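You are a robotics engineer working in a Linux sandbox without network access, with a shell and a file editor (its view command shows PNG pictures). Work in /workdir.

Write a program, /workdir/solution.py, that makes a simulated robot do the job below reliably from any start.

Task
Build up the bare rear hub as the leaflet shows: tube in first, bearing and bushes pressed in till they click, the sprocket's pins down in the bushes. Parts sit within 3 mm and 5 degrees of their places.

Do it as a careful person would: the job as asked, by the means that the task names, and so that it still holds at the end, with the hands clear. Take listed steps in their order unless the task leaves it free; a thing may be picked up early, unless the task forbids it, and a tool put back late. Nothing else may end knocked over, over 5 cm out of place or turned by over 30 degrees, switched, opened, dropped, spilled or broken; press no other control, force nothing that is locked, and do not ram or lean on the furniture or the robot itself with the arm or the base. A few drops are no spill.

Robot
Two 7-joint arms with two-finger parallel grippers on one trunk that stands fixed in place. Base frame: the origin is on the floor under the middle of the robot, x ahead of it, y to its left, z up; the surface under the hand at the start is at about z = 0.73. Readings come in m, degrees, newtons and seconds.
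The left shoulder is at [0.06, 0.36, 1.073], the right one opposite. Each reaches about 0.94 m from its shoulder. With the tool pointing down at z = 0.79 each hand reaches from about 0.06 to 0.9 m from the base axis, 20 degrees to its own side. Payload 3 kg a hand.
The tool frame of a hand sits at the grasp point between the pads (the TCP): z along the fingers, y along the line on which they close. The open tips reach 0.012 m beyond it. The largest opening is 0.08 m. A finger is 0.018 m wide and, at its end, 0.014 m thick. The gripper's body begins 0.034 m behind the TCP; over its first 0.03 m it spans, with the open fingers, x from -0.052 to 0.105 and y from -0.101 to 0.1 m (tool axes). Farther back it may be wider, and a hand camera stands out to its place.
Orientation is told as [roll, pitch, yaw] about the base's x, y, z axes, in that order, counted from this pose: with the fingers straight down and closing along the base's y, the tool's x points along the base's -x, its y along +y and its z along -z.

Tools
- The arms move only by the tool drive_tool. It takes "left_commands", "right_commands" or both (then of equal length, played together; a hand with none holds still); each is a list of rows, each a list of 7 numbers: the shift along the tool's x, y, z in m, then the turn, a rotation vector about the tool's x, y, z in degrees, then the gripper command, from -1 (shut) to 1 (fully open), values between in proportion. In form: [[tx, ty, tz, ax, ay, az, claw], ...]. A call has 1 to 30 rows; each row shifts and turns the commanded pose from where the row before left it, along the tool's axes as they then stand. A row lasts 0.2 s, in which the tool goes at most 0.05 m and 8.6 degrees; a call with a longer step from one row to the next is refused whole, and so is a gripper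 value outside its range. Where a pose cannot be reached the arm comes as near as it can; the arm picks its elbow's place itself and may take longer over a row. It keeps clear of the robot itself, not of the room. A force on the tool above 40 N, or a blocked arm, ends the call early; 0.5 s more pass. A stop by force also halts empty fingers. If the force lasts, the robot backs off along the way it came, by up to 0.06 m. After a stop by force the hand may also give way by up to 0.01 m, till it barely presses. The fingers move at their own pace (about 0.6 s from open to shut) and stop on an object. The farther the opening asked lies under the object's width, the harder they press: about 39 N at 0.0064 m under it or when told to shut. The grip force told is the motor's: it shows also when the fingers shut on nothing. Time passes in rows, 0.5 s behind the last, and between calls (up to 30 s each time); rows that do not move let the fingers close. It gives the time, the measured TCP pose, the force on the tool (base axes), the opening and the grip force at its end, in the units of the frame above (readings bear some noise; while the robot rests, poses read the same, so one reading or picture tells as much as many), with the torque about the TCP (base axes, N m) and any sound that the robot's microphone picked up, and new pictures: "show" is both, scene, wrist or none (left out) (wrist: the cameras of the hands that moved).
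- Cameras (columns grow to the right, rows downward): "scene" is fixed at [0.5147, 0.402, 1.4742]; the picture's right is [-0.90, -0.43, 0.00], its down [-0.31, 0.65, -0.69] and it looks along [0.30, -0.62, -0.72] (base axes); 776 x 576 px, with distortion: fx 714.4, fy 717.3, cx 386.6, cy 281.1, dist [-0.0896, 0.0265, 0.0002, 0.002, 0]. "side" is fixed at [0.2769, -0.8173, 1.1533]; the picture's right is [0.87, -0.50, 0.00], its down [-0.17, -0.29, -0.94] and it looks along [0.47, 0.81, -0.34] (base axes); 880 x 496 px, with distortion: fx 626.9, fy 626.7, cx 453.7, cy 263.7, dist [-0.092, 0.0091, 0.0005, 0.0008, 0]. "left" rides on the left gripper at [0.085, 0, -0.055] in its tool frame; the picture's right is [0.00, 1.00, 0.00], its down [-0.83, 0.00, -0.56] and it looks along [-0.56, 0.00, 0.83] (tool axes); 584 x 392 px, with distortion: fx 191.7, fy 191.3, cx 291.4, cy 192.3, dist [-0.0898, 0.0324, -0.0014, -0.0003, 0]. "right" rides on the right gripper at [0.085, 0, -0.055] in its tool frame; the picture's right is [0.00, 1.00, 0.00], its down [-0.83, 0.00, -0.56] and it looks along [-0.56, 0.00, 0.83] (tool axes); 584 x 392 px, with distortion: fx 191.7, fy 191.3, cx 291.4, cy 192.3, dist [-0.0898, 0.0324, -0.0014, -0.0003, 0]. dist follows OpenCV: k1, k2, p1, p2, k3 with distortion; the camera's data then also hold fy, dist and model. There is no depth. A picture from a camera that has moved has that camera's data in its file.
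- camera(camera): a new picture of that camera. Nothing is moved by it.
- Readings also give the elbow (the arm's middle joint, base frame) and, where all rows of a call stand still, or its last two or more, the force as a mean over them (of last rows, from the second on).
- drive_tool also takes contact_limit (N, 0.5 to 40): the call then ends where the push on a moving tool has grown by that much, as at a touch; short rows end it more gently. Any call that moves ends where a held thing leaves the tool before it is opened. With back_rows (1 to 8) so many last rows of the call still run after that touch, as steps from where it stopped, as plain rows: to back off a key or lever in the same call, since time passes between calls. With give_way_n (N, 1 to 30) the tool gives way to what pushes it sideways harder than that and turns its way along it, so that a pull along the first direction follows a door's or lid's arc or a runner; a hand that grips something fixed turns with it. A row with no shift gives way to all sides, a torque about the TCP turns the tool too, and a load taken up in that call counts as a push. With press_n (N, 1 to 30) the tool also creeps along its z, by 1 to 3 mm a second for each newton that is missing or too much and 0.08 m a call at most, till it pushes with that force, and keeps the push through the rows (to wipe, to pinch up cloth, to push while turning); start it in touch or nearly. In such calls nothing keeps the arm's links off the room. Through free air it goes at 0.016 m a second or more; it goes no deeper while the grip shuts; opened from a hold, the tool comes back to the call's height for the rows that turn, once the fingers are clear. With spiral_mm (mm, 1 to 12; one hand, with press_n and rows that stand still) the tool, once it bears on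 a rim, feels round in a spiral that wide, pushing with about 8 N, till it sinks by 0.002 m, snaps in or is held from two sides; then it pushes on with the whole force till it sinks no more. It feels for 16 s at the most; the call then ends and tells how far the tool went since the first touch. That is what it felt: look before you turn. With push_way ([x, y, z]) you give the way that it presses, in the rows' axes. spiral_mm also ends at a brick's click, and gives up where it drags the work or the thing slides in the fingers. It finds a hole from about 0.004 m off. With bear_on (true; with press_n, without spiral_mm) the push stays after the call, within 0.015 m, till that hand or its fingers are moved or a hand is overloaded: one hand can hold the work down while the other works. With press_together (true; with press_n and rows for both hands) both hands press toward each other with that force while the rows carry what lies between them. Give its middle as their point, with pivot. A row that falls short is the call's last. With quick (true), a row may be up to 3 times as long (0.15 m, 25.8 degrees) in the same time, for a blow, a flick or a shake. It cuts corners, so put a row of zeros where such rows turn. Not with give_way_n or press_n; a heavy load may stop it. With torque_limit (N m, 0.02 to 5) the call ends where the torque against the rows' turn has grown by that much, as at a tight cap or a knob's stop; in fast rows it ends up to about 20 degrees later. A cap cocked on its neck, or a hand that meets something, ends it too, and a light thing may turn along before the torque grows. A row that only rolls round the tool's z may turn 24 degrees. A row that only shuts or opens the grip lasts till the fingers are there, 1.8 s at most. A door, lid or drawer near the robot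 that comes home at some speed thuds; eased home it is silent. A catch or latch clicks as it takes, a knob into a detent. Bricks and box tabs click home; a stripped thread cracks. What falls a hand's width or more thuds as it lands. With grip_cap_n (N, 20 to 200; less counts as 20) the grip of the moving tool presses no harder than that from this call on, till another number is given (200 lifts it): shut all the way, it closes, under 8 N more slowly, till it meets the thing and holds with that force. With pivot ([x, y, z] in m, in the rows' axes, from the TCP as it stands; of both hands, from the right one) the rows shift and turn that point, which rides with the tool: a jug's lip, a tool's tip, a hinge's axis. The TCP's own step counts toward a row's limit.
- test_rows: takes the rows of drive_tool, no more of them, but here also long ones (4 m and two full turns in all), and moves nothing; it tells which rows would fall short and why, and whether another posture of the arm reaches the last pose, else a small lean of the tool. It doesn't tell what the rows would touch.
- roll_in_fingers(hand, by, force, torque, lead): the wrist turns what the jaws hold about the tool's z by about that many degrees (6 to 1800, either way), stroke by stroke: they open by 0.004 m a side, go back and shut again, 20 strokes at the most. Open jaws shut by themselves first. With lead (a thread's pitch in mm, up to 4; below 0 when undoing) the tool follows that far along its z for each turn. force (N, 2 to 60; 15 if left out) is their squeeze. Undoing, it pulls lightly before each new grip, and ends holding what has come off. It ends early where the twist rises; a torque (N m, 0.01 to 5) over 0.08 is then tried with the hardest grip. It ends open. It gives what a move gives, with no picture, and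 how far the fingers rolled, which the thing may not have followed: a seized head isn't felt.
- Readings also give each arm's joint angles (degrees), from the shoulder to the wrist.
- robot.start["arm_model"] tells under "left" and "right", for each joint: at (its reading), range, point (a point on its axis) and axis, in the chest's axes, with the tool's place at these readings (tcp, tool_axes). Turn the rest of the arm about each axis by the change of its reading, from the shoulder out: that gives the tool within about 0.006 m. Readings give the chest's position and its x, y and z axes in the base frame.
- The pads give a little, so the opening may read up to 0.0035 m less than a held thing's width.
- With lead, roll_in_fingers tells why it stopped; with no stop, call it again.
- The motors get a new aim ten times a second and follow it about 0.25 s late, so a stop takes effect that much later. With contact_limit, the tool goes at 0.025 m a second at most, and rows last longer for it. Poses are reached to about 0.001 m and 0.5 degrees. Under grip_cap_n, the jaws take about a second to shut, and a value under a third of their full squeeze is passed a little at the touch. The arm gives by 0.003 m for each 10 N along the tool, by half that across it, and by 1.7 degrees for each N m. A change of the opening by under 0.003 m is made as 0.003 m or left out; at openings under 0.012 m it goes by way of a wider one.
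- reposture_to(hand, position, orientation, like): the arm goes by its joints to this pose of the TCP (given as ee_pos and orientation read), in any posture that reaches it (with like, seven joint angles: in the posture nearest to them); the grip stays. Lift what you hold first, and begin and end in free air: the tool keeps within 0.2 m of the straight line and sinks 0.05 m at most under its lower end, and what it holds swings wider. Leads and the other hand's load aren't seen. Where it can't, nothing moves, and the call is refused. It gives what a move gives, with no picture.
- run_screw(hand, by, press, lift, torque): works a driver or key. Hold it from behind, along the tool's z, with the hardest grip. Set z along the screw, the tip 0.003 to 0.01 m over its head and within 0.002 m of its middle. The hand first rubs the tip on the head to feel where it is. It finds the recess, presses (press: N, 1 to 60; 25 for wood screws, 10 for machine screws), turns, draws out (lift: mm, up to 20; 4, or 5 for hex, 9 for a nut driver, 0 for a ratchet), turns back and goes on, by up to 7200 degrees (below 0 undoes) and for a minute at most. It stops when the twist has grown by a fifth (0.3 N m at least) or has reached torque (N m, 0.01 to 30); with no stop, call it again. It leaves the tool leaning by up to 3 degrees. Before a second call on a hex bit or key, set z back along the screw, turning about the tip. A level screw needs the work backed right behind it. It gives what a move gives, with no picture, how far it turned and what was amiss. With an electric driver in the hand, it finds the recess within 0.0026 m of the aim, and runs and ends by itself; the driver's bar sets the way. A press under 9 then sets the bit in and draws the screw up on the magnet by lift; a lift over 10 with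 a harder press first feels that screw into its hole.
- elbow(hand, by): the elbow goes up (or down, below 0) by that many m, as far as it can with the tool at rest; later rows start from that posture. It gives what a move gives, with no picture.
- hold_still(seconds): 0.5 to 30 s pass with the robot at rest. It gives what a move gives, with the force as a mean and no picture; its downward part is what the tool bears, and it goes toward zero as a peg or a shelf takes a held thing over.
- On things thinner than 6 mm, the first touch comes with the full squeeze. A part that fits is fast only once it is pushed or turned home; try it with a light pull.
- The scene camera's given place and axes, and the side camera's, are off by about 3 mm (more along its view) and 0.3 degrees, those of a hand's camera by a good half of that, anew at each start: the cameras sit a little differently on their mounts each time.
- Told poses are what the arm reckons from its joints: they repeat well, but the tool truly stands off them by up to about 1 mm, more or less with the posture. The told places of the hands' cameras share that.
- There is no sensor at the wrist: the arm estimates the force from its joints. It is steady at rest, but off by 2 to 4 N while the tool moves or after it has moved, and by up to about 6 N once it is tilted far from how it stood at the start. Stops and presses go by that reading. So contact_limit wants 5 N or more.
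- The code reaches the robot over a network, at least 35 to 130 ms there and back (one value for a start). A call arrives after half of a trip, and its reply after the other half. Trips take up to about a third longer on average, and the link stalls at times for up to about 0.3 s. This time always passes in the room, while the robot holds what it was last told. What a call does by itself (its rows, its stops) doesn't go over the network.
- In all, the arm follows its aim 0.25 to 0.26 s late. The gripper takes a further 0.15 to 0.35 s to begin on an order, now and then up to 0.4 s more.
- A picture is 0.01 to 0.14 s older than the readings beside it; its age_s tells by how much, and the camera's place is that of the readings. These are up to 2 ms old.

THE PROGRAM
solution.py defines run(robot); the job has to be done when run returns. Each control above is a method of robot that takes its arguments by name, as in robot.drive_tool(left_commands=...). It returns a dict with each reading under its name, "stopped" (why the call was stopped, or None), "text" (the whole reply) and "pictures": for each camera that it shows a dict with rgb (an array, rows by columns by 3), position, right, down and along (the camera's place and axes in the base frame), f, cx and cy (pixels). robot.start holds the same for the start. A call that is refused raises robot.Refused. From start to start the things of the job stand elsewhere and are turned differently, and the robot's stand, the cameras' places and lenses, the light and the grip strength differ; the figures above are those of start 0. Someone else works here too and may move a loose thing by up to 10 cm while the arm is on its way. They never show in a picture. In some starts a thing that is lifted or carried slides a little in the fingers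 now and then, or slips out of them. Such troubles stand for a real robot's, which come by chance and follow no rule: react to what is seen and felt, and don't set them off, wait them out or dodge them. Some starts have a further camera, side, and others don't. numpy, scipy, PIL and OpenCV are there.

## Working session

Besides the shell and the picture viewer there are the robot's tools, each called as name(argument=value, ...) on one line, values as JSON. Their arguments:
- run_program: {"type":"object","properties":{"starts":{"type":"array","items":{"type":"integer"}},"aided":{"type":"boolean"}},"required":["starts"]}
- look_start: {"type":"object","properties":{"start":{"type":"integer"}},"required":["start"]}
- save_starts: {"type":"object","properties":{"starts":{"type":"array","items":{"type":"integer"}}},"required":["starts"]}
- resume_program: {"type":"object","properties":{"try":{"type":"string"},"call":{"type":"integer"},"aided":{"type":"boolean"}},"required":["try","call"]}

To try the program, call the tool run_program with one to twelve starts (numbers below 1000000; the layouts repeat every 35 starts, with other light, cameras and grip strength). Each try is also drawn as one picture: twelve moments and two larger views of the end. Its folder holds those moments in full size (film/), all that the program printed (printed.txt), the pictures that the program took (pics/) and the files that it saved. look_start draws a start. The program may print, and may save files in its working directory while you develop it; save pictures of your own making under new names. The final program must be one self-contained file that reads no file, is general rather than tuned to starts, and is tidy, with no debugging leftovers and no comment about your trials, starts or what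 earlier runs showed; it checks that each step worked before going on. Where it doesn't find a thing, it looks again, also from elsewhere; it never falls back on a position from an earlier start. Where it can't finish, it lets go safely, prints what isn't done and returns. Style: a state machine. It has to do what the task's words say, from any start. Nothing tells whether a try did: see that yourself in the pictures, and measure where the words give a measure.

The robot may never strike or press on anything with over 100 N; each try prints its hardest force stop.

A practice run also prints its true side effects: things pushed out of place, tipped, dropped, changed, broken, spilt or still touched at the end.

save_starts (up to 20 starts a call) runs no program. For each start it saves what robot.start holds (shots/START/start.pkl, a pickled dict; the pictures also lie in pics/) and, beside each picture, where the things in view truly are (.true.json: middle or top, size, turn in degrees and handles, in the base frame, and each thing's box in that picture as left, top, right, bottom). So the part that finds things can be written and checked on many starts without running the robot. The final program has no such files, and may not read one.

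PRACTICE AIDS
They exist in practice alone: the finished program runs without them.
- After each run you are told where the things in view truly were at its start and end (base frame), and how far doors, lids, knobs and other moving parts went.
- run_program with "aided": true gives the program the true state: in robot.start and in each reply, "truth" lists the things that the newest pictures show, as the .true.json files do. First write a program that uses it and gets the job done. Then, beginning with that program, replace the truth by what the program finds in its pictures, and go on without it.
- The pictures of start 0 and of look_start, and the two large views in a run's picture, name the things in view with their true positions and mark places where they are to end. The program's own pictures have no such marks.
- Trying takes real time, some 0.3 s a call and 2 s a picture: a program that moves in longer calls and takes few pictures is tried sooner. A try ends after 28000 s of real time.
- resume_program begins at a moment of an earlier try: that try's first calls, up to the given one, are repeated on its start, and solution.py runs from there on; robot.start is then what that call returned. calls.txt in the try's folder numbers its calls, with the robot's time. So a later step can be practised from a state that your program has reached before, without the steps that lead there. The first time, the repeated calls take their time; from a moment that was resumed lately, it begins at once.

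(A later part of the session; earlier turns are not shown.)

```bash
cd /workdir && cat src/p3*.py src/p4*.py
```

```text
CAMERA_MOUNT = shifted(85, 0, -55, turn("y", -34.2) @ turn("z", 90))


class View:
    """One picture from a hand's camera, with the hand and its load as they stood in it."""

    def __init__(self, picture, mount_error, gap, height_error=0.0):
        axes = np.array([picture["right"], picture["down"], picture["along"]]).T
        told = Frame(np.array(picture["position"]) - height_error * UP, Rotation.from_matrix(axes).as_matrix())
        self.frame, self.tool = told @ mount_error, told @ CAMERA_MOUNT.inverse()
        self.blockers = [Thing(None, self.tool, hand_shape(gap))]
        self.focal = np.array([picture["f"], picture.get("fy", picture["f"])])
        self.centre = np.array([picture["cx"], picture["cy"]])
        self.distortion = picture.get("dist", np.zeros(5))
        self.size = np.array(picture["rgb"].shape[1::-1])
        rgb = cv2.GaussianBlur(picture["rgb"].astype(np.float32), (0, 0), 0.8) + 8
        self.light = rgb.mean(2) - 8
        self.light -= np.percentile(self.light, 0.2) / 2
        hue = np.log(rgb[..., 0] / rgb[..., 2])
        blueness = float(np.percentile(hue, 88)) - hue
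        rgb /= np.median(rgb[blueness >= min(0.24, np.percentile(blueness, 98))], axis=0)
        tones = np.dstack([rgb.mean(2), rgb[..., 0] - rgb[..., 2]])
        filled = np.maximum((0.3 - blueness) / 0.12, (0.75 - tones[..., 0]) / 0.15)
        self.classes = np.clip(np.dstack([filled, 2 * tones[..., 0] - 2, np.ones_like(filled)]), 0, 1)
        self.classes[round(0.85 * len(rgb)):] = 0  # the palm
        self.slopes = np.dstack([cv2.Sobel(tones, -1, *order, scale=1 / 8) for order in ((1, 0), (0, 1))])

    def block(self, load):
        self.blockers.append(load)
        outline = cv2.convexHull(self.project(load.corners).astype(np.int32))
        cv2.fillConvexPoly(self.classes, outline, 0)

    def turned_by(self, slip):
        view = copy.copy(self)
        view.frame = self.frame @ slip
        return view

    def pixels(self, local):
        xy = local[..., :2] / np.maximum(local[..., 2:], 1e-3)
        r2 = np.minimum((xy ** 2).sum(-1, keepdims=True), 9)
        k1, k2, p1, p2, k3 = self.distortion
        gain = 1 + r2 * (k1 + r2 * (k2 + r2 * k3)) + 2 * (p2 * xy[..., :1] + p1 * xy[..., 1:])
        return (xy * gain + r2 * (p2, p1)) * self.focal + self.centre

    def project(self, points):
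        return self.pixels(self.frame.to_local(points))

    def shade(self, middle, radius):
        """The mean brightness along a level circle."""
        uv = self.project(middle + radius * np.array([[heading(angle) for angle in range(0, 360, 30)]]))
        return cv2.remap(self.light, uv.astype(np.float32), None, cv2.INTER_LINEAR, None, cv2.BORDER_REPLICATE).mean()

    def sees(self, points, others=()):
        uv = self.project(points)
        seen = ((uv > 2) & (uv < self.size - 3)).all(1)
        for other in (*self.blockers, *others):
            seen[seen] = ~other.hides(points[seen], self.frame.p)
        return seen

    def contours(self, thing, others=()):
        """A thing's visible contour points in its own axes, with their pixels, picture normals and inks."""
        contours = thing.contours(self.frame.p)
        seen = self.sees(thing.frame.to_world(contours[0]), others)
        points, tangents, outward, inks = (column[seen] for column in contours)
        uv, along, out = (self.project(thing.frame.to_world(points + 1e-3 * way)) for way in (0, tangents, outward))
        normals = (along - uv)[:, ::-1] * (1, -1)
        normals *= np.sign((normals * (out - uv)).sum(1, keepdims=True))
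        return points, uv, normals / (np.linalg.norm(normals, axis=1, keepdims=True) + 1e-12), inks

    def response(self, uv, normals, inks, quality=cv2.INTER_LINEAR):
        """How strongly the picture shows each expected edge at several pixels per contour point."""
        slopes = cv2.remap(self.slopes, uv.astype(np.float32), None, quality)
        weights = (normals[:, :, None] * inks[:, None, :]).reshape(-1, 4, 1).astype(np.float32)
        return (slopes @ weights)[..., 0]

    def edges(self, thing, reach, others=()):
        """Contour points with the edges found within `reach` pixels of them."""
        points, uv, normals, inks = self.contours(thing, others)
        if not len(points):
            return points, uv, normals, np.zeros(0, bool)
        steps = np.arange(-reach - 0.25, reach + 0.3, 0.25)
        profile = self.response(uv[:, None] + normals[:, None] * steps[:, None], normals, inks, cv2.INTER_CUBIC)
        before, here, after = profile[:, :-2], profile[:, 1:-1], profile[:, 2:]
        peaks = here * ((here > before) & (here >= after)) * np.exp(-0.5 * (steps[1:-1] / reach) ** 2)
        best = np.arange(len(uv)), peaks.argmax(1)
        bend = np.maximum(2 * here[best] - before[best] - after[best], 1e-6)
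        distance = steps[1:-1][best[1]] + 0.125 * np.clip((after[best] - before[best]) / bend, -1, 1)
        return points, uv + normals * distance[:, None], normals, peaks[best] > 0.025


Match = namedtuple("Match", "thing quality mount")
SURE, LIKELY = 0.45, 0.3


def slack(shift, tilt=0.0, yaw=0.0):
    """How far a pose may be off along and about three axes, from mm and degrees."""
    return np.r_[np.multiply(shift, MM) * np.ones(3), np.radians(np.r_[np.multiply(tilt, np.ones(2)), yaw])]


def resting(thing, height=1.0):
    """The slack of a thing that rests on the table or on other things."""
    if not thing.on_table:
        return slack((20, 20, 3), 4, 20 if thing.kind.turned else 4)
    return slack((20, 20, height), 0, 20 if thing.kind.turned or not thing.standing else 0)


def fit(thing, views, freedom, others=(), axes=np.eye(3), mount=np.zeros(6), reaches=(3, 2, 1.5, 1.2)):
    """Moves a thing, and if given slack the camera on its mount, till its contours lie on the pictures' edges."""
    pivot, scale = Frame(thing.middle, axes), np.r_[freedom, mount]
    free, state = np.eye(12)[scale > 0], np.zeros(12)

    def placed(x):
        return pivot @ nudge(x[:6] * freedom) @ pivot.inverse() @ thing.frame

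    def misses(x):
        frame, slip = placed(x), nudge(x[6:] * mount)
        return np.concatenate([
            ((view.pixels(((view.frame @ slip).inverse() @ frame).to_world(points)) - uv) * normals).sum(1)[found]
            for view, (points, uv, normals, found) in zip(views, edges)])

    for reach in reaches:
        slip = nudge(state[6:] * mount)
        edges = [view.turned_by(slip).edges(thing.at(placed(state)), reach, others) for view in views]
        miss = misses(state)
        J = np.array([misses(state + 0.01 * unit) - miss for unit in free]).T / 0.01
        step = np.zeros(len(free))
        for _ in range(4):
            weighted = J.T / (1 + ((miss + J @ step) / (0.4 * reach)) ** 2)
            step = -np.linalg.solve(weighted @ J + 2 * np.eye(len(free)), weighted @ miss + 2 * free @ state)
        state += step @ free
    expected = sum(len(found) for *_, found in edges)
    quality = np.exp(-misses(state) ** 2).sum() / (expected + 8)
    return Match(thing.at(placed(state)), float(quality), nudge(state[6:] * mount))


def lattice(step, *reaches):
    """Evenly spaced offsets that reach so far along each axis."""
    lines = [np.arange(-round(reach / step), round(reach / step) + 1) * step for reach in reaches]
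    return np.stack(np.meshgrid(*lines), -1).reshape(-1, 3)


def scan(thing, views, offsets, others=()):
    """Tries a thing at many offsets. Gives the best agreement with the pictures and the thing at that place."""
    total, count = np.zeros(len(offsets)), 8
    for view in views:
        points, uv, normals, inks = view.contours(thing, others)
        if len(points):
            world = thing.frame.to_world(points)
            rates = (view.project(world[:, None] + MM * np.eye(3)) - uv[:, None]) / MM
            total += np.tanh(view.response(uv[:, None] + offsets @ rates, normals, inks) / 0.1).sum(0)
            count += len(points)
    best = total.argmax()
    return total[best] / count, thing.moved(offsets[best])


def ranked(scores):
    return [thing for _, thing in sorted(scores, key=lambda score: -score[0])]


def best_of(matches):
    return max(matches, key=lambda match: match.quality, default=Match(None, 0.0, None))


def recognise(things, views, radius, others=(), height=2.0):
    """The best match among several guesses of what is at a place, and how it rests."""
    offsets, ranks = lattice(max(2 * MM, radius / 10), radius, radius, 0), {}
    for thing in ranked(scan(thing, views, offsets, others) for thing in things):
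        ranks.setdefault((thing.kind, round(thing.axis[2])), []).append(thing)
    return best_of(fit(thing, views, resting(thing, height), others)
                   for rank in ranks.values() for thing in rank[:3 if len(ranks) == 1 else 1])


def find_stray(kind, views, places, others):
    """Looks for a part whose middle is at one of the places, however it lies."""
    blocks = np.unique(np.floor(places / (30 * MM)), axis=0, return_inverse=True)[1].ravel()
    groups, matches = [places[blocks == k] for k in np.unique(blocks)], []
    for attitudes in ([rest.R for rest in kind.rests], kind.attitudes()):
        found = ranked(scan(kind.centred(group.mean(0), R), views, group - group.mean(0))
                       for group in groups for R in attitudes)
        for thing in found[:10]:
            thing = fit(thing, views, slack(5, 10, 10), others, reaches=(4, 3, 2)).thing
            spun = [thing.swung(thing.axis * math.radians(spin), thing.middle)
                    for spin in range(0, 180, 6 if kind.turned else 180)]
            thing = ranked(scan(option, views, np.zeros((1, 3)), others) for option in spun)[0]
            matches.append(fit(thing, views, slack(5, 10, 10), others))
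        if best_of(matches).quality > 0.65:
            break
    return best_of(matches)


def find_in_fingers(held, view, others):
    """A load anew: where it was unless the picture clearly tells that it has slid or swung between the pads."""
    axes, spin = view.tool.R, 3 * held.kind.turned

    def refit(thing):
        return fit(thing, [view], slack((4, 0.5, 4), (0, 8), spin), others, axes, reaches=(7, 5, 3, 2, 1.5, 1.2))

    steady, slid = fit(held, [view], slack(0.3, 0, spin / 10), others, axes), refit(held)
    strained = norm(view.project(steady.thing.middle) - view.project(held.middle)) > 1.0
    match = slid if slid.quality > steady.quality * (1.0 if strained else 1.4) else steady._replace(thing=held)
    if match.quality > LIKELY:
        return match
    offsets = lattice(1.5 * MM, 12 * MM, 0, 15 * MM) @ axes.T
    swings = [held.swung(axes[:, 1] * math.radians(angle), view.tool.to_world(6 * MM * UP)) for angle in range(-64, 65, 8)]
    far = best_of(refit(thing) for thing in ranked(scan(thing, [view], offsets) for thing in swings)[:5])
    return far if far.quality > 1.4 * match.quality else match


def guesses(kinds, spot, yaw=0.0):
    return [kind.at(Frame(spot, turn("z", yaw)) @ rest) for kind in kinds for rest in kind.rests]


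class Grid:
    """A grid over the working area, seen from above."""

    def __init__(self, step):
        self.step, self.low = step, np.array([0.3, -0.65])
        self.cells = np.stack(np.meshgrid(np.arange(0.3, 1.15, step), np.arange(-0.65, 0.65, step), indexing="ij"), -1)

    def index(self, points):
        cells = np.clip(np.rint((points[..., :2] - self.low) / self.step), 0, np.array(self.cells.shape[:2]) - 1)
        return tuple(np.moveaxis(cells.astype(int), -1, 0))

    def classes(self, views, z):
        """How far the views agree that a cell at this height is not blue table, and that it is bright."""
        points = np.dstack([self.cells, np.full(self.cells.shape[:2], z)])
        total = sum(cv2.remap(view.classes, view.project(points).astype(np.float32), None, cv2.INTER_LINEAR)
                    for view in views)
        return np.moveaxis((total[..., :2] + (1e-6, 0)) / (total[..., 2:] + 1e-6), -1, 0)

    def mean(self, layer, region, size):
        """The mean of a layer over a region round every cell."""
        line = np.arange(-round(size / self.step), round(size / self.step) + 1) * self.step
        kernel = region(*np.meshgrid(line, line, indexing="ij")).astype(float)
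        return cv2.filter2D(layer, -1, kernel / kernel.sum())

    def blobs(self, filled, inner, outer):
        """High where a filled disc stands out from a mostly empty ring."""
        disc = self.mean(filled, lambda x, y: np.hypot(x, y) <= inner, inner)
        ring = self.mean(filled, lambda x, y: abs(np.hypot(x, y) - outer) <= 5 * MM, outer + 5 * MM)
        return disc - ring

    def peaks(self, score, least, apart, z=TABLE):
        score, spots = score.copy(), []
        while score.max() > least and len(spots) < 40:
            spot = self.cells[np.unravel_index(score.argmax(), score.shape)]
            score[np.linalg.norm(self.cells - spot, axis=-1) < apart] = least
            spots.append(np.r_[spot, z])
        return spots


def find_leaflet(views):
    """The leaflet's foot is a bright strip with bare table before it and beyond its ends."""
    grid, scores, yaws = Grid(5 * MM), [], range(-84, 85, 6)
    filled, bright = grid.classes(views, TABLE)
    for yaw in yaws:
        def strip(layer, across, along, c=heading(yaw)[0], s=heading(yaw)[1]):
            return grid.mean(layer, lambda x, y: (across[0] < x * c + y * s) & (x * c + y * s < across[1])
                             & (along[0] <= abs(y * c - x * s)) & (abs(y * c - x * s) < along[1]), 0.27)
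        scores.append(strip(filled * (1 + bright) / 2, (0, 0.05), (0, 0.21)) - strip(filled, (-0.025, 0), (0, 0.21))
                      - 0.7 * strip(filled, (-0.01, 0.015), (0.225, 0.26)))
    scores = np.array(scores)
    return best_of(recognise(guesses([LEAFLET], spot, yaws[scores.argmax(0)[grid.index(spot)]]), views, 30 * MM)
                   for spot in grid.peaks(scores.max(0), max(0.1, scores.max() - 0.15), 0.1)[:3])


def find_large(kind, views, others, yaw=0.0):
    grid = Grid(4 * MM)
    filled = grid.classes(views, TABLE + 0.6 * kind.height)[0]
    spots = grid.peaks(grid.blobs(filled, 0.75 * kind.radius, kind.radius + 15 * MM), 0.15, kind.radius)
    return [recognise(guesses([kind], spot, yaw), views, 0.4 * kind.radius, others) for spot in spots[:8]
            if not any(covers(other, spot) for other in others)]


def covers(thing, spot):
    return bool(thing.hides(np.array([spot]), spot + UP)[0])


def find_table(views, hub):
    """The table's top as a mask of a fine grid: the hull of the blue surface round the hub."""
    grid = Grid(2 * MM)
    blue = (grid.classes(views, TABLE)[0] < 0.4).astype(np.uint8)
    labels = cv2.connectedComponents(cv2.morphologyEx(blue, cv2.MORPH_OPEN, np.ones((7, 7))))[1]
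    near = labels[(np.linalg.norm(grid.cells - hub.frame.p[:2], axis=-1) < 0.17) & (labels > 0)]
    table = np.zeros_like(blue)
    if len(near):
        cv2.fillConvexPoly(table, cv2.convexHull(cv2.findNonZero((labels == np.bincount(near).argmax()) * blue)), 1)
    return table


def find_small(kinds, views, table, others=()):
    grid, matches = Grid(2 * MM), []
    filled = grid.classes(views, TABLE + 10 * MM)[0] * cv2.dilate(table, np.ones((3, 3)))
    for spot in grid.peaks(grid.blobs(filled, 10 * MM, 28 * MM) * cv2.erode(table, np.ones((7, 7))), 0.15, 22 * MM):
        if not any(covers(other, spot) for other in others):
            near = sorted(views, key=lambda view: norm(view.frame.p - spot))[:4]
            matches.append(recognise(guesses(kinds, spot), near, 12 * MM, others))
    return matches


def find_bare_spots(views, table):
    """Places with plenty of bare table round them, the handiest for both arms first."""
    grid = Grid(2 * MM)
    room = cv2.distanceTransform((grid.classes(views, TABLE)[0] < 0.5) * table, cv2.DIST_L2, 5) * grid.step
    score = np.minimum(room, 0.08) - 0.15 * np.linalg.norm(grid.cells - (0.64, 0.0), axis=-1)
    return grid.peaks(np.where(room > 0.035, score, -1), -0.5, 0.04)


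class Setback(Exception):
    """A step did not work out; the job takes a fresh look and goes on from there."""


class Arm:
    """Moves one arm along poses and keeps track of where it is and what it holds."""

    def __init__(self, robot, name):
        self.robot, self.name = robot, name
        self.kinematics = Kinematics(robot.start, name)
        self.mount_error, self.height_error, self.calibrated = shifted(), 0.0, False
        self.offset = np.zeros(3)
        self.load, self.clicked = None, False
        self.read(robot.start)
        self.opening, self.command = self.gap, self.tool
        self.pose = Pose(self.tool.p, azimuth(-self.tool.R[:, 0]), 0.0)

    def read(self, reply):
        angles = reply[self.name + "_orientation"]
        self.measured = Frame(np.array(reply[self.name + "_ee_pos"]),
                              Rotation.from_euler("xyz", angles, degrees=True).as_matrix() @ FINGERS_DOWN)
        self.gap = reply[self.name + "_finger_gap"]
        self.joints = np.array(reply[self.name + "_joint angles"])
        self.clicked |= any("heard" in line and ("snap" in line or "click" in line) for line in reply["text"].splitlines())

    @property
    def tool(self):
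        """The tool's frame, reckoned like the places that its camera gives."""
        return Frame(self.measured.p + self.offset, self.measured.R)

    @property
    def held(self):
        return self.load.at(self.tool @ self.load.frame)

    def drive(self, poses, **options):
        """Plays one row for each pose. Tells whether the rows ran to their end."""
        claw = float(np.clip(self.opening / 0.04 - 1, -1, 1))
        for first in range(0, len(poses), 30):
            rows = []
            for self.pose in poses[first:first + 30]:
                step, self.command = self.command.inverse() @ self.pose.frame, self.pose.frame
                rows.append([*step.p.tolist(), *Rotation.from_matrix(step.R).as_rotvec(degrees=True).tolist(), claw])
            reply = self.robot.drive_tool(**{self.name + "_commands": rows}, **options)
            self.read(reply)
            if reply["stopped"] or norm(self.tool.p - self.command.p) > 1.5 * MM:
                self.adopt_reading()
            if self.load and self.gap < GRIPS[self.load.kind].width - 5 * MM:
                kind, self.load = self.load.kind, None
                raise Setback(f"the {kind.name} slipped out of the fingers")
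            if reply["stopped"]:
                return False
        return True

    def adopt_reading(self):
        self.pose, self.command = Pose.of(self.tool, self.pose.yaw), self.tool

    def follow(self, *goals, step=35 * MM):
        """Goes through free air from goal to goal and comes to rest at the last."""
        for remaining in (goals, goals[-1:], goals[-1:]):
            poses = [self.pose]
            for goal in remaining:
                if goal is remaining[-1] or norm(np.r_[(goal.p - poses[-1].p) / MM, goal.yaw - poses[-1].yaw]) > 2:
                    poses += poses[-1].towards(goal, step, 7.5)
            if not self.drive(poses[1:] + poses[-1:]):
                raise Setback(f"the {self.name} arm was stopped on its way")
            if norm(self.tool.p - goals[-1].p) < 4 * MM:
                return
        raise Setback(f"the {self.name} arm fell short of its goal")

    def straighten(self):
        """Brings the elbow back over the arm, from where it wanders on long ways."""
        joints = self.kinematics.solve([self.pose])[0][0]
        if abs(joints - self.joints).max() < (20 if self.pose.p[2] > 1.0 else 35):
            return
        if self.pose.p[2] > 1.0:
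            angles = Rotation.from_matrix(self.command.R @ FINGERS_DOWN).as_euler("xyz", degrees=True)
            self.read(self.robot.reposture_to(hand=self.name, position=(self.command.p - self.offset).tolist(),
                                              orientation=angles.tolist(), like=joints.tolist()))
        else:
            self.read(self.robot.elbow(hand=self.name, by=0.1))
        self.adopt_reading()

    def rise(self, z):
        if self.pose.p[2] < z:
            self.follow(self.pose.at_height(z), step=15 * MM)

    def feel(self, goal, step=1 * MM, limit=8):
        """Moves gently to the goal. Tells whether it got there without a touch."""
        return self.drive(self.pose.towards(goal, step, 2), contact_limit=limit)

    def push(self, force, lean=0.0, rows=8, **options):
        """Presses down. Leaning toward the shoulder makes up for the arm's giving way outward."""
        way = -UP - math.tan(math.radians(lean)) * heading(self.kinematics.radial(self.pose.p))
        self.drive([self.pose] * rows, press_n=force, push_way=(way @ self.command.R / norm(way)).tolist(), **options)

    def set_fingers(self, opening):
        opening = min(opening, 0.08)
        if opening != self.opening:
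            self.opening = opening
            self.drive([self.pose])

    def look(self):
        picture = self.robot.camera(camera=self.name)["pictures"][self.name]
        view = View(picture, self.mount_error, self.gap, self.height_error)
        change = view.tool.p - self.tool.p
        self.offset = self.offset + change
        self.pose, self.command = self.pose.shifted(change), Frame(self.command.p + change, self.command.R)
        return view
```

```bash
cd /workdir && cat src/p5*.py dev/tail.py
```

```text
TRAVEL = TABLE + 0.15
CLEARANCE = 1.5 * MM
FINGER_ROOMS = (12 * MM, 7 * MM, 4 * MM)
RELEASE_ROOM = 4 * MM
TILTS = range(-50, 71, 5)

Choice = namedtuple("Choice", "cost pose")


def hand_points(*gaps):
    shape = HAND_BACK + [prism for gap in gaps for prism in hand_shape(gap)]
    points = np.concatenate([np.r_[prism.corners, prism.points] for prism in shape])
    coarseness = np.where(points[:, 2:] > -35 * MM, 2 * MM, 10 * MM)
    return points[np.unique(np.c_[np.floor(points / coarseness), coarseness], axis=0, return_index=True)[1]]


def fingertip(tilt):
    """The lowest edge of the fingers in the tool frame."""
    return np.array([-9 * np.clip(tilt / 5, -1, 1), 0, 12]) * MM


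class Terrain:
    """The height of the table and the things on it, widened by a narrow and by a wide safety margin."""

    def __init__(self, things):
        self.grid = Grid(1.5 * MM)
        height = np.full(self.grid.cells.shape[:2], TABLE)
        for thing in things:
            for prism in (prism for prism in thing.shape if prism.solid):
                corners = thing.frame.to_world(prism.corners)
                ends = self.grid.index(np.array([corners.min(0), corners.max(0)]))
                window = tuple(slice(first, last + 1) for first, last in ends)
                floor = np.dstack([self.grid.cells[window], np.zeros_like(height[window])])
                enter, leave = prism.span(thing.frame.to_local(floor), UP @ thing.frame.R)
                height[window] = np.maximum(height[window], np.where(enter < leave, leave, 0))
        self.bare, self.narrow, self.wide = (
            cv2.dilate(height, cv2.getStructuringElement(cv2.MORPH_ELLIPSE, (size, size))) for size in (1, 3, 13))

    def overlap(self, poses, points):
        """How far each pose has to rise for the points to clear the narrow and the wide terrain."""
        result = []
        for pose in poses:
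            world = pose.frame.to_world(points)
            cells = self.grid.index(world)
            result.append([(layer[cells] - world[:, 2]).max() + CLEARANCE for layer in (self.narrow, self.wide)])
        return np.array(result).reshape(-1, 2).T

    def strain(self, arm, poses):
        """How awkward the poses are for the arm; infinite where it cannot take them."""
        q, joints, miss = arm.kinematics.solve(poses)
        low, high = np.degrees(arm.kinematics.limits.T)
        to_limit = np.minimum(q - low, high - q).min(1)
        stretch = np.linalg.norm(joints[:, 4] - joints[:, 0], axis=1)
        wrist = joints[:, 4, None] + 0.08 * np.r_[np.eye(3), -np.eye(3)]
        wrist_clear = (wrist[..., 2] > self.wide[self.grid.index(wrist)]).all(1)
        strain = (np.clip(stretch - 0.68, 0, None) / 0.008 + np.clip(20 - to_limit, 0, None) / 4
                  + np.clip(20 - abs(q[:, 5]), 0, None) / 4 + (q[:, 4] / 60) ** 2 + abs(q[:, 6] + 160) / 200)
        return np.where((miss < 0.5 * MM) & (to_limit > 5) & (stretch < 0.715) & wrist_clear, strain, np.inf)

    def rate(self, arm, poses, points, most_rise, rise_cost=0.0):
        """Raises poses clear of the terrain, at most by a given height, and prices them."""
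        narrow, wide = self.overlap(poses, points)
        rise = np.clip(narrow, 0, None)
        poses = [pose.shifted(up * UP) for pose, up in zip(poses, rise)]
        cost = (rise * rise_cost + np.clip((wide - rise) / (2 * MM), 0, 4)
                + [((pose.tilt - 15) ** 2 + pose.roll ** 2) / 144 for pose in poses])
        usable = np.flatnonzero(rise <= most_rise)
        if not len(usable):
            return []
        strain = self.strain(arm, [poses[k] for k in usable] + [poses[k].at_height(TRAVEL) for k in usable])
        cost = cost[usable] + strain.reshape(2, -1).max(0)
        return sorted((Choice(c, poses[k]) for c, k in zip(cost, usable) if c < np.inf), key=lambda c: c.cost)

    def resting_places(self, centre, radius):
        """Where near a place the middle of a small part can be: a little above the terrain."""
        points = np.r_[centre[:2], TABLE + 60 * MM] + lattice(2.5 * MM, radius, radius, 57 * MM)
        cells, z = self.grid.index(points), points[:, 2]
        near = np.linalg.norm((points - centre)[:, :2], axis=1) <= radius
        return points[near & (z > self.bare[cells] + 2 * MM) & (z < self.wide[cells] + 24 * MM)]

    def passable(self, arm, poses):
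        points = hand_points(arm.gap)
        if arm.load:
            points = np.r_[points, arm.load.corners]
        return (self.overlap(poses, points)[1] < -4 * MM).all() and np.isfinite(self.strain(arm, poses)).all()


def yaws(arm, point, base=0.0, period=15.0):
    """The yaws base + k * period that lie within the wrist's range at a point."""
    radial, sense = arm.kinematics.radial(point), arm.kinematics.sense
    options = base % period + period * np.arange(-360 // period, 360 // period + 1)
    return [float(yaw) for yaw in options if -110 < sense * (yaw - radial) < 215]


def upright_tilt(load):
    """The tilt at which a load, given in the tool frame, stands upright."""
    return math.degrees(math.atan2(load.axis[0], -load.axis[2]))


def in_hand(thing, pose):
    """A thing in the tool frame; if its ends are alike, with the end nearer to the palm as its top."""
    load = thing.at(pose.inverse() @ thing.frame)
    if GRIPS[thing.kind].reversible and load.axis[2] > 0:
        load = load.at(load.frame @ Frame(thing.kind.height * UP, turn("x", 180)))
    return load


def clamped(thing, tool):
    """A thing as the shut pads hold it: midway between them and square to them."""
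    across = tool.R[:, 1]
    thing = thing.moved(-across * tool.to_local(thing.middle)[1])
    return thing.swung(np.cross(across, thing.axis) * (across @ thing.axis), thing.middle)


def grasp_pose(thing, yaw, tilt):
    """Where the tool takes a thing at a given yaw and tilt."""
    pose = Pose(np.zeros(3), yaw, tilt)
    if not thing.standing:
        return pose.shifted(thing.middle + pose.frame.R @ in_hand(thing, pose.frame).axis * 0.3 * thing.kind.height)
    grip = GRIPS[thing.kind]
    level = grip.level - thing.kind.height / 2 if grip.reversible or thing.axis[2] > 0 else -4 * MM
    pose = pose.shifted((level - pose.frame.to_world(fingertip(tilt))[2]) * UP)
    return Pose.of(nudge(np.r_[thing.middle, thing.lean]) @ pose.frame, yaw)


def grasp_yaws(arm, thing):
    """The jaws close between the sprocket's bolts, and across the axis of a part that lies on its side."""
    if thing.kind.turned:
        return yaws(arm, thing.middle, azimuth(thing.straightened().frame.R[:, 0]) + 45, 90)
    return yaws(arm, thing.middle) if thing.standing else yaws(arm, thing.middle, azimuth(thing.axis), 180)


def plan_picks(arm, thing, terrain, room):
    """The best pick for each way of holding a thing, with so much room between it and each open finger."""
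    width, level, _ = GRIPS[thing.kind]
    poses = [grasp_pose(thing, yaw, tilt) for yaw in grasp_yaws(arm, thing) for tilt in TILTS if -30 <= tilt <= 45]
    most_rise = max(2 * MM, thing.kind.height - level - 6 * MM) if thing.standing else 19 * MM - thing.kind.radius
    best = {}
    for choice in terrain.rate(arm, poses, hand_points(width + 2 * room, width + room), most_rise, 500):
        best.setdefault(round(upright_tilt(in_hand(thing, choice.pose.frame)) / 5), choice)
    return list(best.values())


def placing_pose(load, point, yaw, tilt):
    """The pose that brings the middle of the load's underside to a point."""
    pose = Pose(np.zeros(3), yaw, tilt)
    return pose._replace(p=point - pose.frame.to_world(load.frame.p))


def plan_insertion(arm, load, hub, seat, terrain):
    """The best pose for letting go of a load in its seat, if there is one."""
    goal, tilt, width = hub.frame @ seat.place, upright_tilt(load), GRIPS[load.kind].width
    if not TILTS[0] <= tilt <= TILTS[-1]:
        return None
    if load.kind.turned:
        spin = azimuth(Pose(goal.p, 0, tilt).frame.R @ load.frame.R[:, 0])
        options = yaws(arm, goal.p, azimuth(goal.R[:, 0]) - spin, 90)
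    else:
        options = yaws(arm, goal.p)
    poses = [placing_pose(load, goal.p, yaw, tilt) for yaw in options]
    choices = terrain.rate(arm, poses, hand_points(width, width + 2 * RELEASE_ROOM), seat.depth - seat.entry, 400)
    return choices[0] if choices else None


def plan_press(arm, top, terrain):
    """The best pose for pressing on a point with the tips of the shut fingers."""
    poses = [Pose(top - Pose(top * 0, yaw, tilt).frame.to_world(fingertip(tilt)), yaw, tilt)
             for yaw in yaws(arm, top, arm.pose.yaw) for tilt in range(0, 41, 5)]
    choices = terrain.rate(arm, poses, hand_points(0.0), 0.0)
    return min(choices, key=lambda choice: choice.cost + abs(choice.pose.yaw - arm.pose.yaw) / 60, default=None)


def plan_setting_down(arm, load, spot, terrain):
    """The best pose for leaving a load on the table: upright if it can be, else on its side."""
    width, choices = GRIPS[load.kind].width, []
    points = hand_points(width, width + 2 * FINGER_ROOMS[0])
    upright = upright_tilt(load)
    for tilt in [upright, *TILTS]:
        lean = abs(wrapped(tilt - upright))
        lies = 60 < lean < 105 and load.kind.height >= 2 * load.kind.radius
        if -45 < tilt < 66 and (lean < 12 * (not load.kind.turned) + 0.1 or lies):
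            poses = [placing_pose(load, spot, yaw, tilt) for yaw in yaws(arm, spot, period=30)]
            sink = poses[0].frame.to_world(load.corners)[:, 2].min() - spot[2]
            extra = 40 + abs(lean - 90) if lies else lean
            choices += [Choice(cost + extra, pose) for cost, pose in
                        terrain.rate(arm, [pose.shifted(-sink * UP) for pose in poses], points, 10 * MM, 3000)[:1]]
    return min(choices, key=lambda choice: choice.cost, default=None)


def viewpoint(target, yaw, tilt, angle, z=TRAVEL):
    """The pose at height z from which the camera sees the target at an angle inward from the fingers' direction."""
    tool = Pose(np.array([0, 0, z]), yaw, tilt).frame
    eye, ray = tool.to_world(CAMERA_MOUNT.p), tool.R @ turn("y", -angle) @ UP
    return Pose(target - eye - ray * (target[2] - eye[2]) / ray[2] + tool.p, yaw, tilt)


def plan_views(arm, target, terrain, slants, count):
    """Viewpoints that see a target at given angles to the vertical: the handiest one, and others far apart."""
    poses = [viewpoint(target, yaw, tilt, tilt + slant, z) for yaw in yaws(arm, target, arm.pose.yaw, 30)
             for tilt in (0, 15, 30) for slant in slants for z in (TRAVEL, TRAVEL + 0.06) if 8 <= tilt + slant <= 45]
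    choices = terrain.rate(arm, poses, hand_points(0.08), 0.0)
    if not choices:
        return []
    spots = [min(choices, key=lambda c: c.cost + abs(c.pose.yaw - arm.pose.yaw) / 30 + 50 * c.pose.p[2]).pose]

    def distance(pose):
        a = pose.frame @ CAMERA_MOUNT
        return min(norm(a.p - b.p) + 0.1 * norm(a.R - b.R) for b in (spot.frame @ CAMERA_MOUNT for spot in spots))

    while len(spots) < min(count, len(choices)):
        spots.append(max((choice.pose for choice in choices), key=distance))
    return spots[:1] + sorted(spots[1:], key=lambda pose: pose.yaw)


def plan_route(arm, goal, terrain):
    """Waypoints to above a goal: up and across, if need be higher or drawn back toward the shoulder."""
    ends = [pose.at_height(max(pose.p[2], TRAVEL)) for pose in (arm.pose, goal)]
    for back, up in sorted(itertools.product((0.0, 0.06, 0.14), (0.0, 0.04, 0.1)), key=sum):
        detour = [pose.shifted(up * UP - back * heading(arm.kinematics.radial(pose.p))) for pose in ends]
        legs = zip([ends[0], *detour], [*detour, ends[1]])
        poses = [pose for a, b in legs for pose in a.towards(b, 0.02, 8) if pose is not a]
        clear = [pose for pose in poses if all(norm(pose.p - end.p) + abs(pose.yaw - end.yaw) * MM > 12 * MM for end in ends)]
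        if not clear or terrain.passable(arm, clear):
            return [ends[0], *detour, ends[1]]
    return None


# ---- development only
import pickle, time, traceback, sys
class _Rec:
    def __init__(s, robot):
        s._r = robot; s.log = [('start', {}, robot.start)]; s.start = robot.start; s.Refused = robot.Refused
        s.t0 = time.time(); s.truth = robot.start.get('truth')
    def __getattr__(s, n):
        f = getattr(s._r, n)
        def g(**kw):
            if time.time() - s.t0 > 2400: raise RuntimeError('dev time cap')
            r = f(**kw); s.log.append((n, kw, r))
            if r.get('truth'): s.truth = r['truth']
            if n == 'drive_tool':
                h = 'left' if 'left_commands' in kw else 'right'
                o = {k: v for k, v in kw.items() if 'commands' not in k and k != 'push_way'}
                extra = [l for l in r['text'].splitlines() if 'heard' in l or 'spiral' in l or 'felt' in l]
                if o or r['stopped'] or extra:
                    _d('    #%d' % (len(s.log) - 1), h[0], len(kw[h + '_commands']), o, np.array(r[h + '_ee_pos']) * 1000, 'F', r[h + '_ft_force'], 'g', r[h + '_finger_gap'], (r['stopped'] or '')[:70], *extra)
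            elif n != 'camera': _d('    #%d' % (len(s.log) - 1), n, r[kw['hand'] + '_joint angles'])
            return r
        return g
_f = open('diag.txt', 'w')
np.set_printoptions(precision=1, suppress=True, linewidth=200)
def _d(*a):
    print(*a, file=_f, flush=True)
def _err(t):
    c = [x for x in (_R.truth or []) if x['name'].split()[-1] == t.kind.name]
    if not c: return ''
    x = min(c, key=lambda x: norm(t.middle - x['centre']))
    return 'err%s tilt%s' % ((t.middle - x['centre']) * 1000, x.get('tilt'))
_fit = fit
def fit(thing, views, *a, **k):
    m = _fit(thing, views, *a, **k); c = sys._getframe(1).f_code.co_name
    if c in ('grasp', 'find_in_seat', 'calibrate'):
        t = m.thing; l = t.at(views[-1].tool.inverse() @ t.frame)
        _d('    #%d fit' % (len(_R.log) - 1), c, t.kind.name, 'q%.2f' % m.quality, _err(t), *(('load', l.frame.p * 1000, 'up%.1f' % upright_tilt(l)) if c == 'grasp' else ()))
    return m
_fis = Bench.find_in_seat
def _fis2(b, seat, views):
    t = _fis(b, seat, views)
    if seat.kind is TUBE: _d('    #%d seat tube' % (len(_R.log) - 1), t and _err(t))
    return t
Bench.find_in_seat = _fis2
_fif = find_in_fingers
def find_in_fingers(held, view, others):
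    m = _fif(held, view, others); t = m.thing; l = t.at(view.tool.inverse() @ t.frame)
    _d('    #%d cl' % (len(_R.log) - 1), t.kind.name, 'q%.2f' % m.quality, _err(t), *(('MOVED', l.frame.p * 1000, 'up%.1f' % upright_tilt(l)) if t is not held else ()))
    return m
_fs = find_stray
def find_stray(kind, views, places, others):
    t0 = time.time(); m = _fs(kind, views, places, others)
    _d('    #%d stray' % (len(_R.log) - 1), kind.name, 'q%.2f' % m.quality, m.thing.middle * 1000, 'tilt%.0f' % math.degrees(math.acos(np.clip(m.thing.axis[2], -1, 1))), _err(m.thing), 'n%d t%d' % (len(places), time.time() - t0))
    return m
_recognise = recognise
def recognise(things, views, *a, **k):
    m = _recognise(things, views, *a, **k); c = sys._getframe(1).f_code.co_name
    if c in ('relocate', 'relocate_hub') or c == 'check_neighbours' and m.quality < .5:
        _d('    #%d' % (len(_R.log) - 1), c, m.thing.kind.name, 'q%.2f' % m.quality, m.thing.middle * 1000, _err(m.thing), *([len(v.contours(m.thing, a[1])[0]) for v in views] if c == 'relocate_hub' else ()))
    return m
_run = run
def run(robot):
    global _R
    _R = _Rec(robot); t0 = time.time(); snaps = []
    def wrap(name):
        f = getattr(Job, name)
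        def g(job):
            t = job.transfer
            _d('%s #%d t%d' % (name, len(_R.log) - 1, time.time() - t0), job.arm.name if job.arm else '',
               *((t.part.kind.name, t.part.middle * 1000, 'c%.1f y%.0f t%.0f r%.0f room%.0f' % (t.cost, t.pick.yaw, t.pick.tilt, t.pick.roll, t.room * 1000), t.seat and t.seat.place.p * 1000) if t and name in ('approach', 'grasp') else ()),
               *(('reach%.1f y%.0f t%.0f' % (job.reach * 1000, job.arm.pose.yaw, job.arm.pose.tilt),) if name == 'insert' else ()))
            try: return f(job)
            finally:
                if name == 'survey': _d('   ', *['%s%s' % (t.kind.name[:3], (t.middle * 1000).round()) for t in job.bench.things()], 'missing', [k.name for k in job.bench.missing])
                snaps.append((name, len(_R.log) - 1, [(t.kind.name, t.frame.p, t.frame.R) for t in job.bench.things()],
                              {a.name: (tuple(a.mount_error), a.height_error, a.load and (a.load.kind.name, *a.load.frame)) for a in job.arms}, [i for i, s in enumerate(SEATS) if not any(s is o for o in job.bench.seats)]))
        setattr(Job, name, g)
    for name in STATE_NAMES: wrap(name)
    _ns = Job.note_setback
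    def ns(job, reason): _d('  !!', reason); _ns(job, reason)
    Job.note_setback = ns
    if DROPS:
        rng = np.random.default_rng(int(robot.start['pictures']['left']['rgb'].sum()) % 100000); done = []
        _carry = Job.carry
        def carry(job):
            a = job.arm; k = a.load.kind
            if done.count(k) < 1 and rng.random() < DROPS.get(k.name, 0):
                done.append(k); seat, pose = job.plan_seating(job.bench.next_seats())
                if pose:
                    f = rng.uniform(*DROP_RANGE); goal = viewpoint(job.bench.hub.frame.p + .06 * UP, pose.yaw, pose.tilt, 15) if rng.random() < .5 else pose.at_height(TRAVEL)
                    way = a.pose.towards(goal.at_height(TRAVEL + .03 * (k is SPROCKET)), .005, 2); job.travel(way[int(f * (len(way) - 1))])
                    _d('  !! DROP', k.name, a.pose.p * 1000); a.load = None; a.set_fingers(.08); a.drive([a.pose] * 3); raise Setback('test drop')
            return _carry(job)
        Job.carry = carry
    _look = Job.look
    def look(job):
        a = job.arm
        if a.load and sys._getframe(1).f_code.co_name == 'insert':
            g = job.bench.hub.frame @ job.seat.place
            _d('    INS', job.seat.kind.name, 'depth %.1f/%.1f' % ((g.p[2] + job.seat.depth - a.held.frame.p[2]) * 1000, job.reach * 1000), 'off', (turn('z', a.pose.yaw).T @ (a.held.frame.p - g.p))[:2] * (-1000, 1000),
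               'spin %.1f' % wrapped(azimuth(g.R[:, 0]) - azimuth(a.held.frame.R[:, 0]), 90) * job.seat.kind.turned, 'SPIRAL' * ('spiral_mm' in _R.log[-1][1]) or 'PUSH' * ('press_n' in _R.log[-1][1]))
        return _look(job)
    Job.look = look
    try: _run(_R)
    except Exception: _d(traceback.format_exc()); print('CRASH', traceback.format_exc()[-300:])
    finally:
        _d('end t%d' % (time.time() - t0), 'calls', len(_R.log), 'sim', [r['time_s'] for _, _, r in _R.log if 'time_s' in r][-1])
        for _, _, r in _R.log[1:]:
            for p in r.get('pictures', {}).values(): p['rgb'] = None
        pickle.dump(_R.log, open('log.pkl', 'wb')); pickle.dump(snaps, open('snaps.pkl', 'wb'))
DROPS = {}; DROP_RANGE = (.5, 1)
STATE_NAMES = 'begin survey search choose calibrate approach grasp carry align insert inspect press set_down recover give_up finish'.split()
```

```bash
cd /workdir && sed -n 1,270p src/p6*.py
```

```text
HOVER = 12 * MM
PARKING = Pose(np.array([0.45, 0.40, 1.04]), -180.0, 0.0)
STATIONS = [((0.66, 0.28), (0.66, 0.09)), ((0.58, 0.20), (0.60, 0.0)), ((0.70, 0.38), (0.70, 0.16))]
SMALL_PARTS = (TUBE, BEARING, BUSH, COLLAR)
PATIENCE = 8  # setbacks in a row on one part

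Transfer = namedtuple("Transfer", "cost arm part pick room seat")


def mirrored(pose, arm):
    """A pose of the left arm, or its mirror image for the right one."""
    side = -arm.kinematics.sense
    return Pose(pose.p * (1, side, 1), pose.yaw * side, pose.tilt)


def cheapest(options):
    return min(filter(None, options), key=lambda option: option.cost, default=None)


def apart(a, b):
    return norm((a - b)[:2])


class Bench:
    """What is known about the things on the table, and which seats are still empty."""

    def __init__(self):
        self.assembly, self.seats = copy.copy(HUB), list(SEATS)
        self.fixed, self.loose, self.missing = {}, [], []
        self.doubts, self.empty_places, self.bare_spots = [], [], []

    @property
    def hub(self):
        return self.fixed["hub"]

    def things(self, but=None):
        return [thing for thing in (*self.fixed.values(), *self.loose) if thing is not but]

    def terrain(self, but=None):
        return Terrain(self.things(but))

    def next_seats(self):
        return [seat for seat in self.seats if seat.kind is self.seats[0].kind]

    def home(self, seat):
        return seat.kind.at(self.hub.frame @ seat.place)

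    def take_stock(self, views, held):
        """Finds everything anew, and notes what is missing and where it may be."""
        self.keep("leaflet", find_leaflet(views))
        yaw = azimuth(self.hub.frame.R[:, 0]) if "hub" in self.fixed else 0.0
        self.keep("hub", best_of(find_large(self.assembly, views, [self.fixed["leaflet"]], yaw)))
        self.loose, self.doubts, self.missing = [], [], [seat.kind for seat in self.seats]
        for kind in held:
            self.missing.remove(kind)
        if SPROCKET in self.missing:
            self.sift(find_large(SPROCKET, views, [self.fixed["leaflet"]]), SURE)
        block = best_of(find_large(BLOCK, views, self.things()))
        if block.quality > SURE:
            self.loose.append(block.thing.settled())
        table, kinds = find_table(views, self.hub), [kind for kind in SMALL_PARTS if kind in self.missing]
        if kinds:
            self.sift(find_small(kinds, views, table, self.things()), 0.85 * SURE)
        self.bare_spots = find_bare_spots(views, table)

    def keep(self, name, match):
        if match.quality > (SURE if name in self.fixed else LIKELY):
            self.fixed[name] = match.thing.settled()
        if name not in self.fixed:
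            raise Setback(f"the {name} is not in sight")

    def sift(self, matches, least):
        """Takes the best matches for the missing parts. The others stay doubtful."""
        for thing, quality, _ in sorted(matches, key=lambda match: -match.quality):
            if all(apart(thing.middle, other.middle) > 15 * MM for other in self.loose):
                refuted = any(apart(thing.middle, place) < 20 * MM for place in self.empty_places)
                if quality > least + 0.25 * refuted and thing.kind in self.missing:
                    self.add(thing)
                else:
                    self.doubts.append(thing)

    def add(self, part):
        self.missing.remove(part.kind)
        self.loose.append(part.settled())

    def replace(self, old, new):
        self.loose = [new if thing is old else thing for thing in self.loose if new or thing is not old]

    def hiding_places(self, kind):
        """Middles and radii of the regions where a part that was not found may be."""
        doubts = [thing for thing in self.doubts if (thing.kind in SMALL_PARTS) == (kind in SMALL_PARTS)]
        bearers = [thing for thing in self.things() if thing.kind is not LEAFLET and kind in SMALL_PARTS]
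        return ([(self.hub.middle, self.hub.kind.radius + 30 * MM)] + [(thing.middle, 30 * MM) for thing in doubts[:3]]
                + [(thing.middle, thing.kind.radius + 25 * MM) for thing in bearers if thing is not self.hub])

    def look_for(self, kind, views, centre, radius):
        """Searches a region for a missing part in any attitude. Tells whether it was there."""
        if kind in SMALL_PARTS:
            places = self.terrain().resting_places(centre, radius)
        else:
            places = np.r_[centre[:2], TABLE + 55 * MM] + lattice(4 * MM, 40 * MM, 40 * MM, 40 * MM)
        thing, quality, _ = find_stray(kind, views, places, self.things())
        found = quality > 0.52 and not any(other.hides(thing.middle[None], thing.middle + MM * UP, 0)[0]
                                           for other in self.things() if kind in SMALL_PARTS)
        if found:
            self.add(thing)
        return found

    def relocate(self, part, views, radius, any_way_up=False):
        """Finds a loose part again near its place."""
        others = self.things(part)
        match = recognise([part], views, radius, others, 0.3)
        if match.quality < 0.7 and any_way_up and part.on_table and part.kind in SMALL_PARTS:
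            other = recognise(guesses([part.kind], np.r_[part.middle[:2], TABLE]), views, radius, others, 0.3)
            match = other if other.quality > 1.1 * match.quality else match
        if fit(match.thing, views[-1:], slack(0.5), others).quality < LIKELY:
            self.empty_places.append(part.middle)
            raise Setback(f"the {part.kind.name} is not where it was")
        found = match.thing.settled()
        self.replace(part, found)
        return found

    def check_neighbours(self, part, view):
        for thing in self.loose:
            near = thing is not part and apart(thing.middle, part.middle) < 0.12 + thing.kind.radius
            if near and view.sees(thing.corners, self.things(thing)).mean() > 0.8:
                match = recognise([thing], [view], 6 * MM, self.things(thing), 0.3)
                if match.quality < 0.4 * SURE:
                    self.empty_places.append(thing.middle)
                    raise Setback(f"the {thing.kind.name} is not where it was")
                if match.quality > SURE:
                    self.replace(thing, match.thing.settled())

    def relocate_hub(self, views, radius=8 * MM, covers=()):
        """Finds the hub again, by the latest view that shows enough of it."""
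        others = [*self.things(self.hub), *covers]
        match = recognise([self.hub], views, radius, others, 0.3)
        telling = [view for view in views if len(view.contours(self.hub, others)[0]) > 60]
        if telling and fit(match.thing, telling[-1:], slack(0.5), others).quality < 0.85 * SURE:
            raise Setback("the hub is not where it was")
        self.fixed["hub"] = match.thing.settled()

    def find_in_seat(self, seat, views):
        """The seat's part, if the views show it in the seat or standing out of it."""
        home = self.home(seat)
        options = [home.at(home.frame @ Frame(height * UP, turn("z", yaw))) for yaw in (0, 90)[:1 + seat.kind.turned]
                   for height in np.arange(0, seat.depth + 2 * MM, 1.5 * MM)]
        if seat.kind is TUBE:  # inside the boss it shows only as a black mouth
            rim = sum(view.shade(self.hub.frame.p + HUB.height * UP, 18.7 * MM) for view in views)
            mouths = [sum(view.shade(tube.frame.p + TUBE.height * UP, 4 * MM) for view in views) for tube in options]
            return options[np.argmin(mouths)] if min(mouths) < 0.11 * rim else None
        guess = ranked(scan(thing, views, lattice(MM, MM, MM, 0), [self.hub]) for thing in options)[0]
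        match = fit(guess, views, slack((0.3, 0.3, 3), 1, seat.kind.turned), [self.hub])
        return match.thing if match.quality > 0.8 * SURE else None

    def fill(self, seat, part):
        """From now on the seat's part counts as a piece of the hub."""
        self.seats = [other for other in self.seats if other is not seat]
        quarters = round(azimuth((self.hub.frame.inverse() @ part.frame).R[:, 0]) / 90)
        place = seat.place @ shifted(R=turn("z", 90 * quarters))
        self.assembly.shape = self.assembly.shape + [prism.placed(place) for prism in seat.kind.shape]
        self.fixed["hub"] = self.assembly.at(self.hub.frame)

    def plan_fitting(self, arms, parts, seats, room):
        """The cheapest first move of the cheapest way to share the parts out among the seats."""
        plans, insertions, whole = {}, {}, self.terrain()
        for (i, part), arm in itertools.product(enumerate(parts), arms):
            terrain = self.terrain(part)
            for pick, (j, seat) in itertools.product(plan_picks(arm, part, terrain, room), enumerate(seats)):
                load = in_hand(part, pick.pose.frame)
                key = arm.name, j, round(upright_tilt(load) / 5), part.standing, None if part.on_table else i
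                if key not in insertions:
                    insertions[key] = plan_insertion(arm, load, self.hub, seat, whole if part.on_table else terrain)
                if insertions[key]:
                    cost = pick.cost + insertions[key].cost + 2 * (arm is not arms[0]) + 2 * (not arm.calibrated)
                    plans[i, j] = cheapest([plans.get((i, j)), Transfer(cost, arm, part, pick.pose, room, seat)])
        pairings = [[plans[pair] for pair in enumerate(order) if pair in plans]
                    for order in itertools.permutations(range(len(seats)))]
        return cheapest(min(pairings, key=lambda pairing: sum(plan.cost - 100 for plan in pairing)))

    def plan_relay(self, arms, parts, room):
        """The cheapest way to move a part to where it can be taken differently."""
        plans = []
        for part, arm in itertools.product(parts, arms):
            terrain = self.terrain(part)
            for pick in plan_picks(arm, part, terrain, room):
                rest = self.plan_rest(arm, in_hand(part, pick.pose.frame), terrain, 2)
                if rest:
                    plans.append(Transfer(pick.cost + rest.cost, arm, part, pick.pose, room, None))
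        return cheapest(plans)

    def plan_rest(self, arm, load, terrain, count):
        return cheapest(plan_setting_down(arm, load, spot, terrain) for spot in self.bare_spots[:count])

    def plan_transfer(self, arms, parts, seats):
        """The next move of a part, by the first of the arms unless another is much better placed."""
        fittings = (self.plan_fitting(arms, parts, seats, room) for room in FINGER_ROOMS if seats)
        relays = (self.plan_relay(arms, parts, room) for room in FINGER_ROOMS)
        return next(filter(None, itertools.chain(fittings, relays)), None)


class Job:
    """The state machine. Each state does one step, checks it and returns the next state."""

    def __init__(self, robot):
        self.troubles = (Setback, robot.Refused)
        self.arms = [Arm(robot, name) for name in HANDS]
        self.arm, self.bench = self.arms[0], Bench()
        self.transfer = self.seat = None
        self.views, self.load_seen = [], False
        self.reach = self.proud = 0.0
        self.surveys = self.setbacks = self.tries = self.presses = 0

    def run(self):
        state = self.begin
        while state:
            try:
                state = state()
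            except self.troubles as trouble:
                self.note_setback(trouble)
                state = self.recover
            if state and self.setbacks > PATIENCE:
                state = self.give_up

    # Moves and looks that the states share

    def note_setback(self, reason):
        self.setbacks += 1
        print(f"Setback: {reason}.")

    def travel(self, goal):
        arm = self.arm
        route = plan_route(arm, goal, self.bench.terrain()) if "hub" in self.bench.fixed else [goal]
        if route is None:
            raise Setback(f"the {arm.name} arm has no clear way")
        arm.follow(*route)
        arm.straighten()
        if norm(arm.pose.p - goal.p) > 3 * MM:
            arm.follow(goal, step=20 * MM)

    def park(self):
        goal = mirrored(PARKING, self.arm)
        if norm(self.arm.pose.p - goal.p) > 0.01:
            self.travel(goal)

    def use(self, arm):
        """Only one arm is over the table at a time."""
        if arm is not self.arm:
            self.park()
            self.arm = arm

    def look(self):
        """A view in which the arm's load has been found and is accounted for."""
        arm = self.arm
        view = arm.look()
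        if arm.load:
            match = find_in_fingers(arm.load.at(view.tool @ arm.load.frame), view, [self.bench.hub])
            self.load_seen = match.quality > 0.25
            if self.load_seen:
                arm.load = match.thing.at(view.tool.inverse() @ match.thing.frame)
            view.block(match.thing)
        return view

    def look_down_on(self, target, pose):
        """Looks at a target from as nearly straight above as the tool's orientation in a pose allows."""
        arm, terrain = self.arm, self.bench.terrain()
        wide = arm.load is not None and arm.load.kind is SPROCKET
        steepest = 5 if wide else np.clip(pose.tilt, 8, 30)
```

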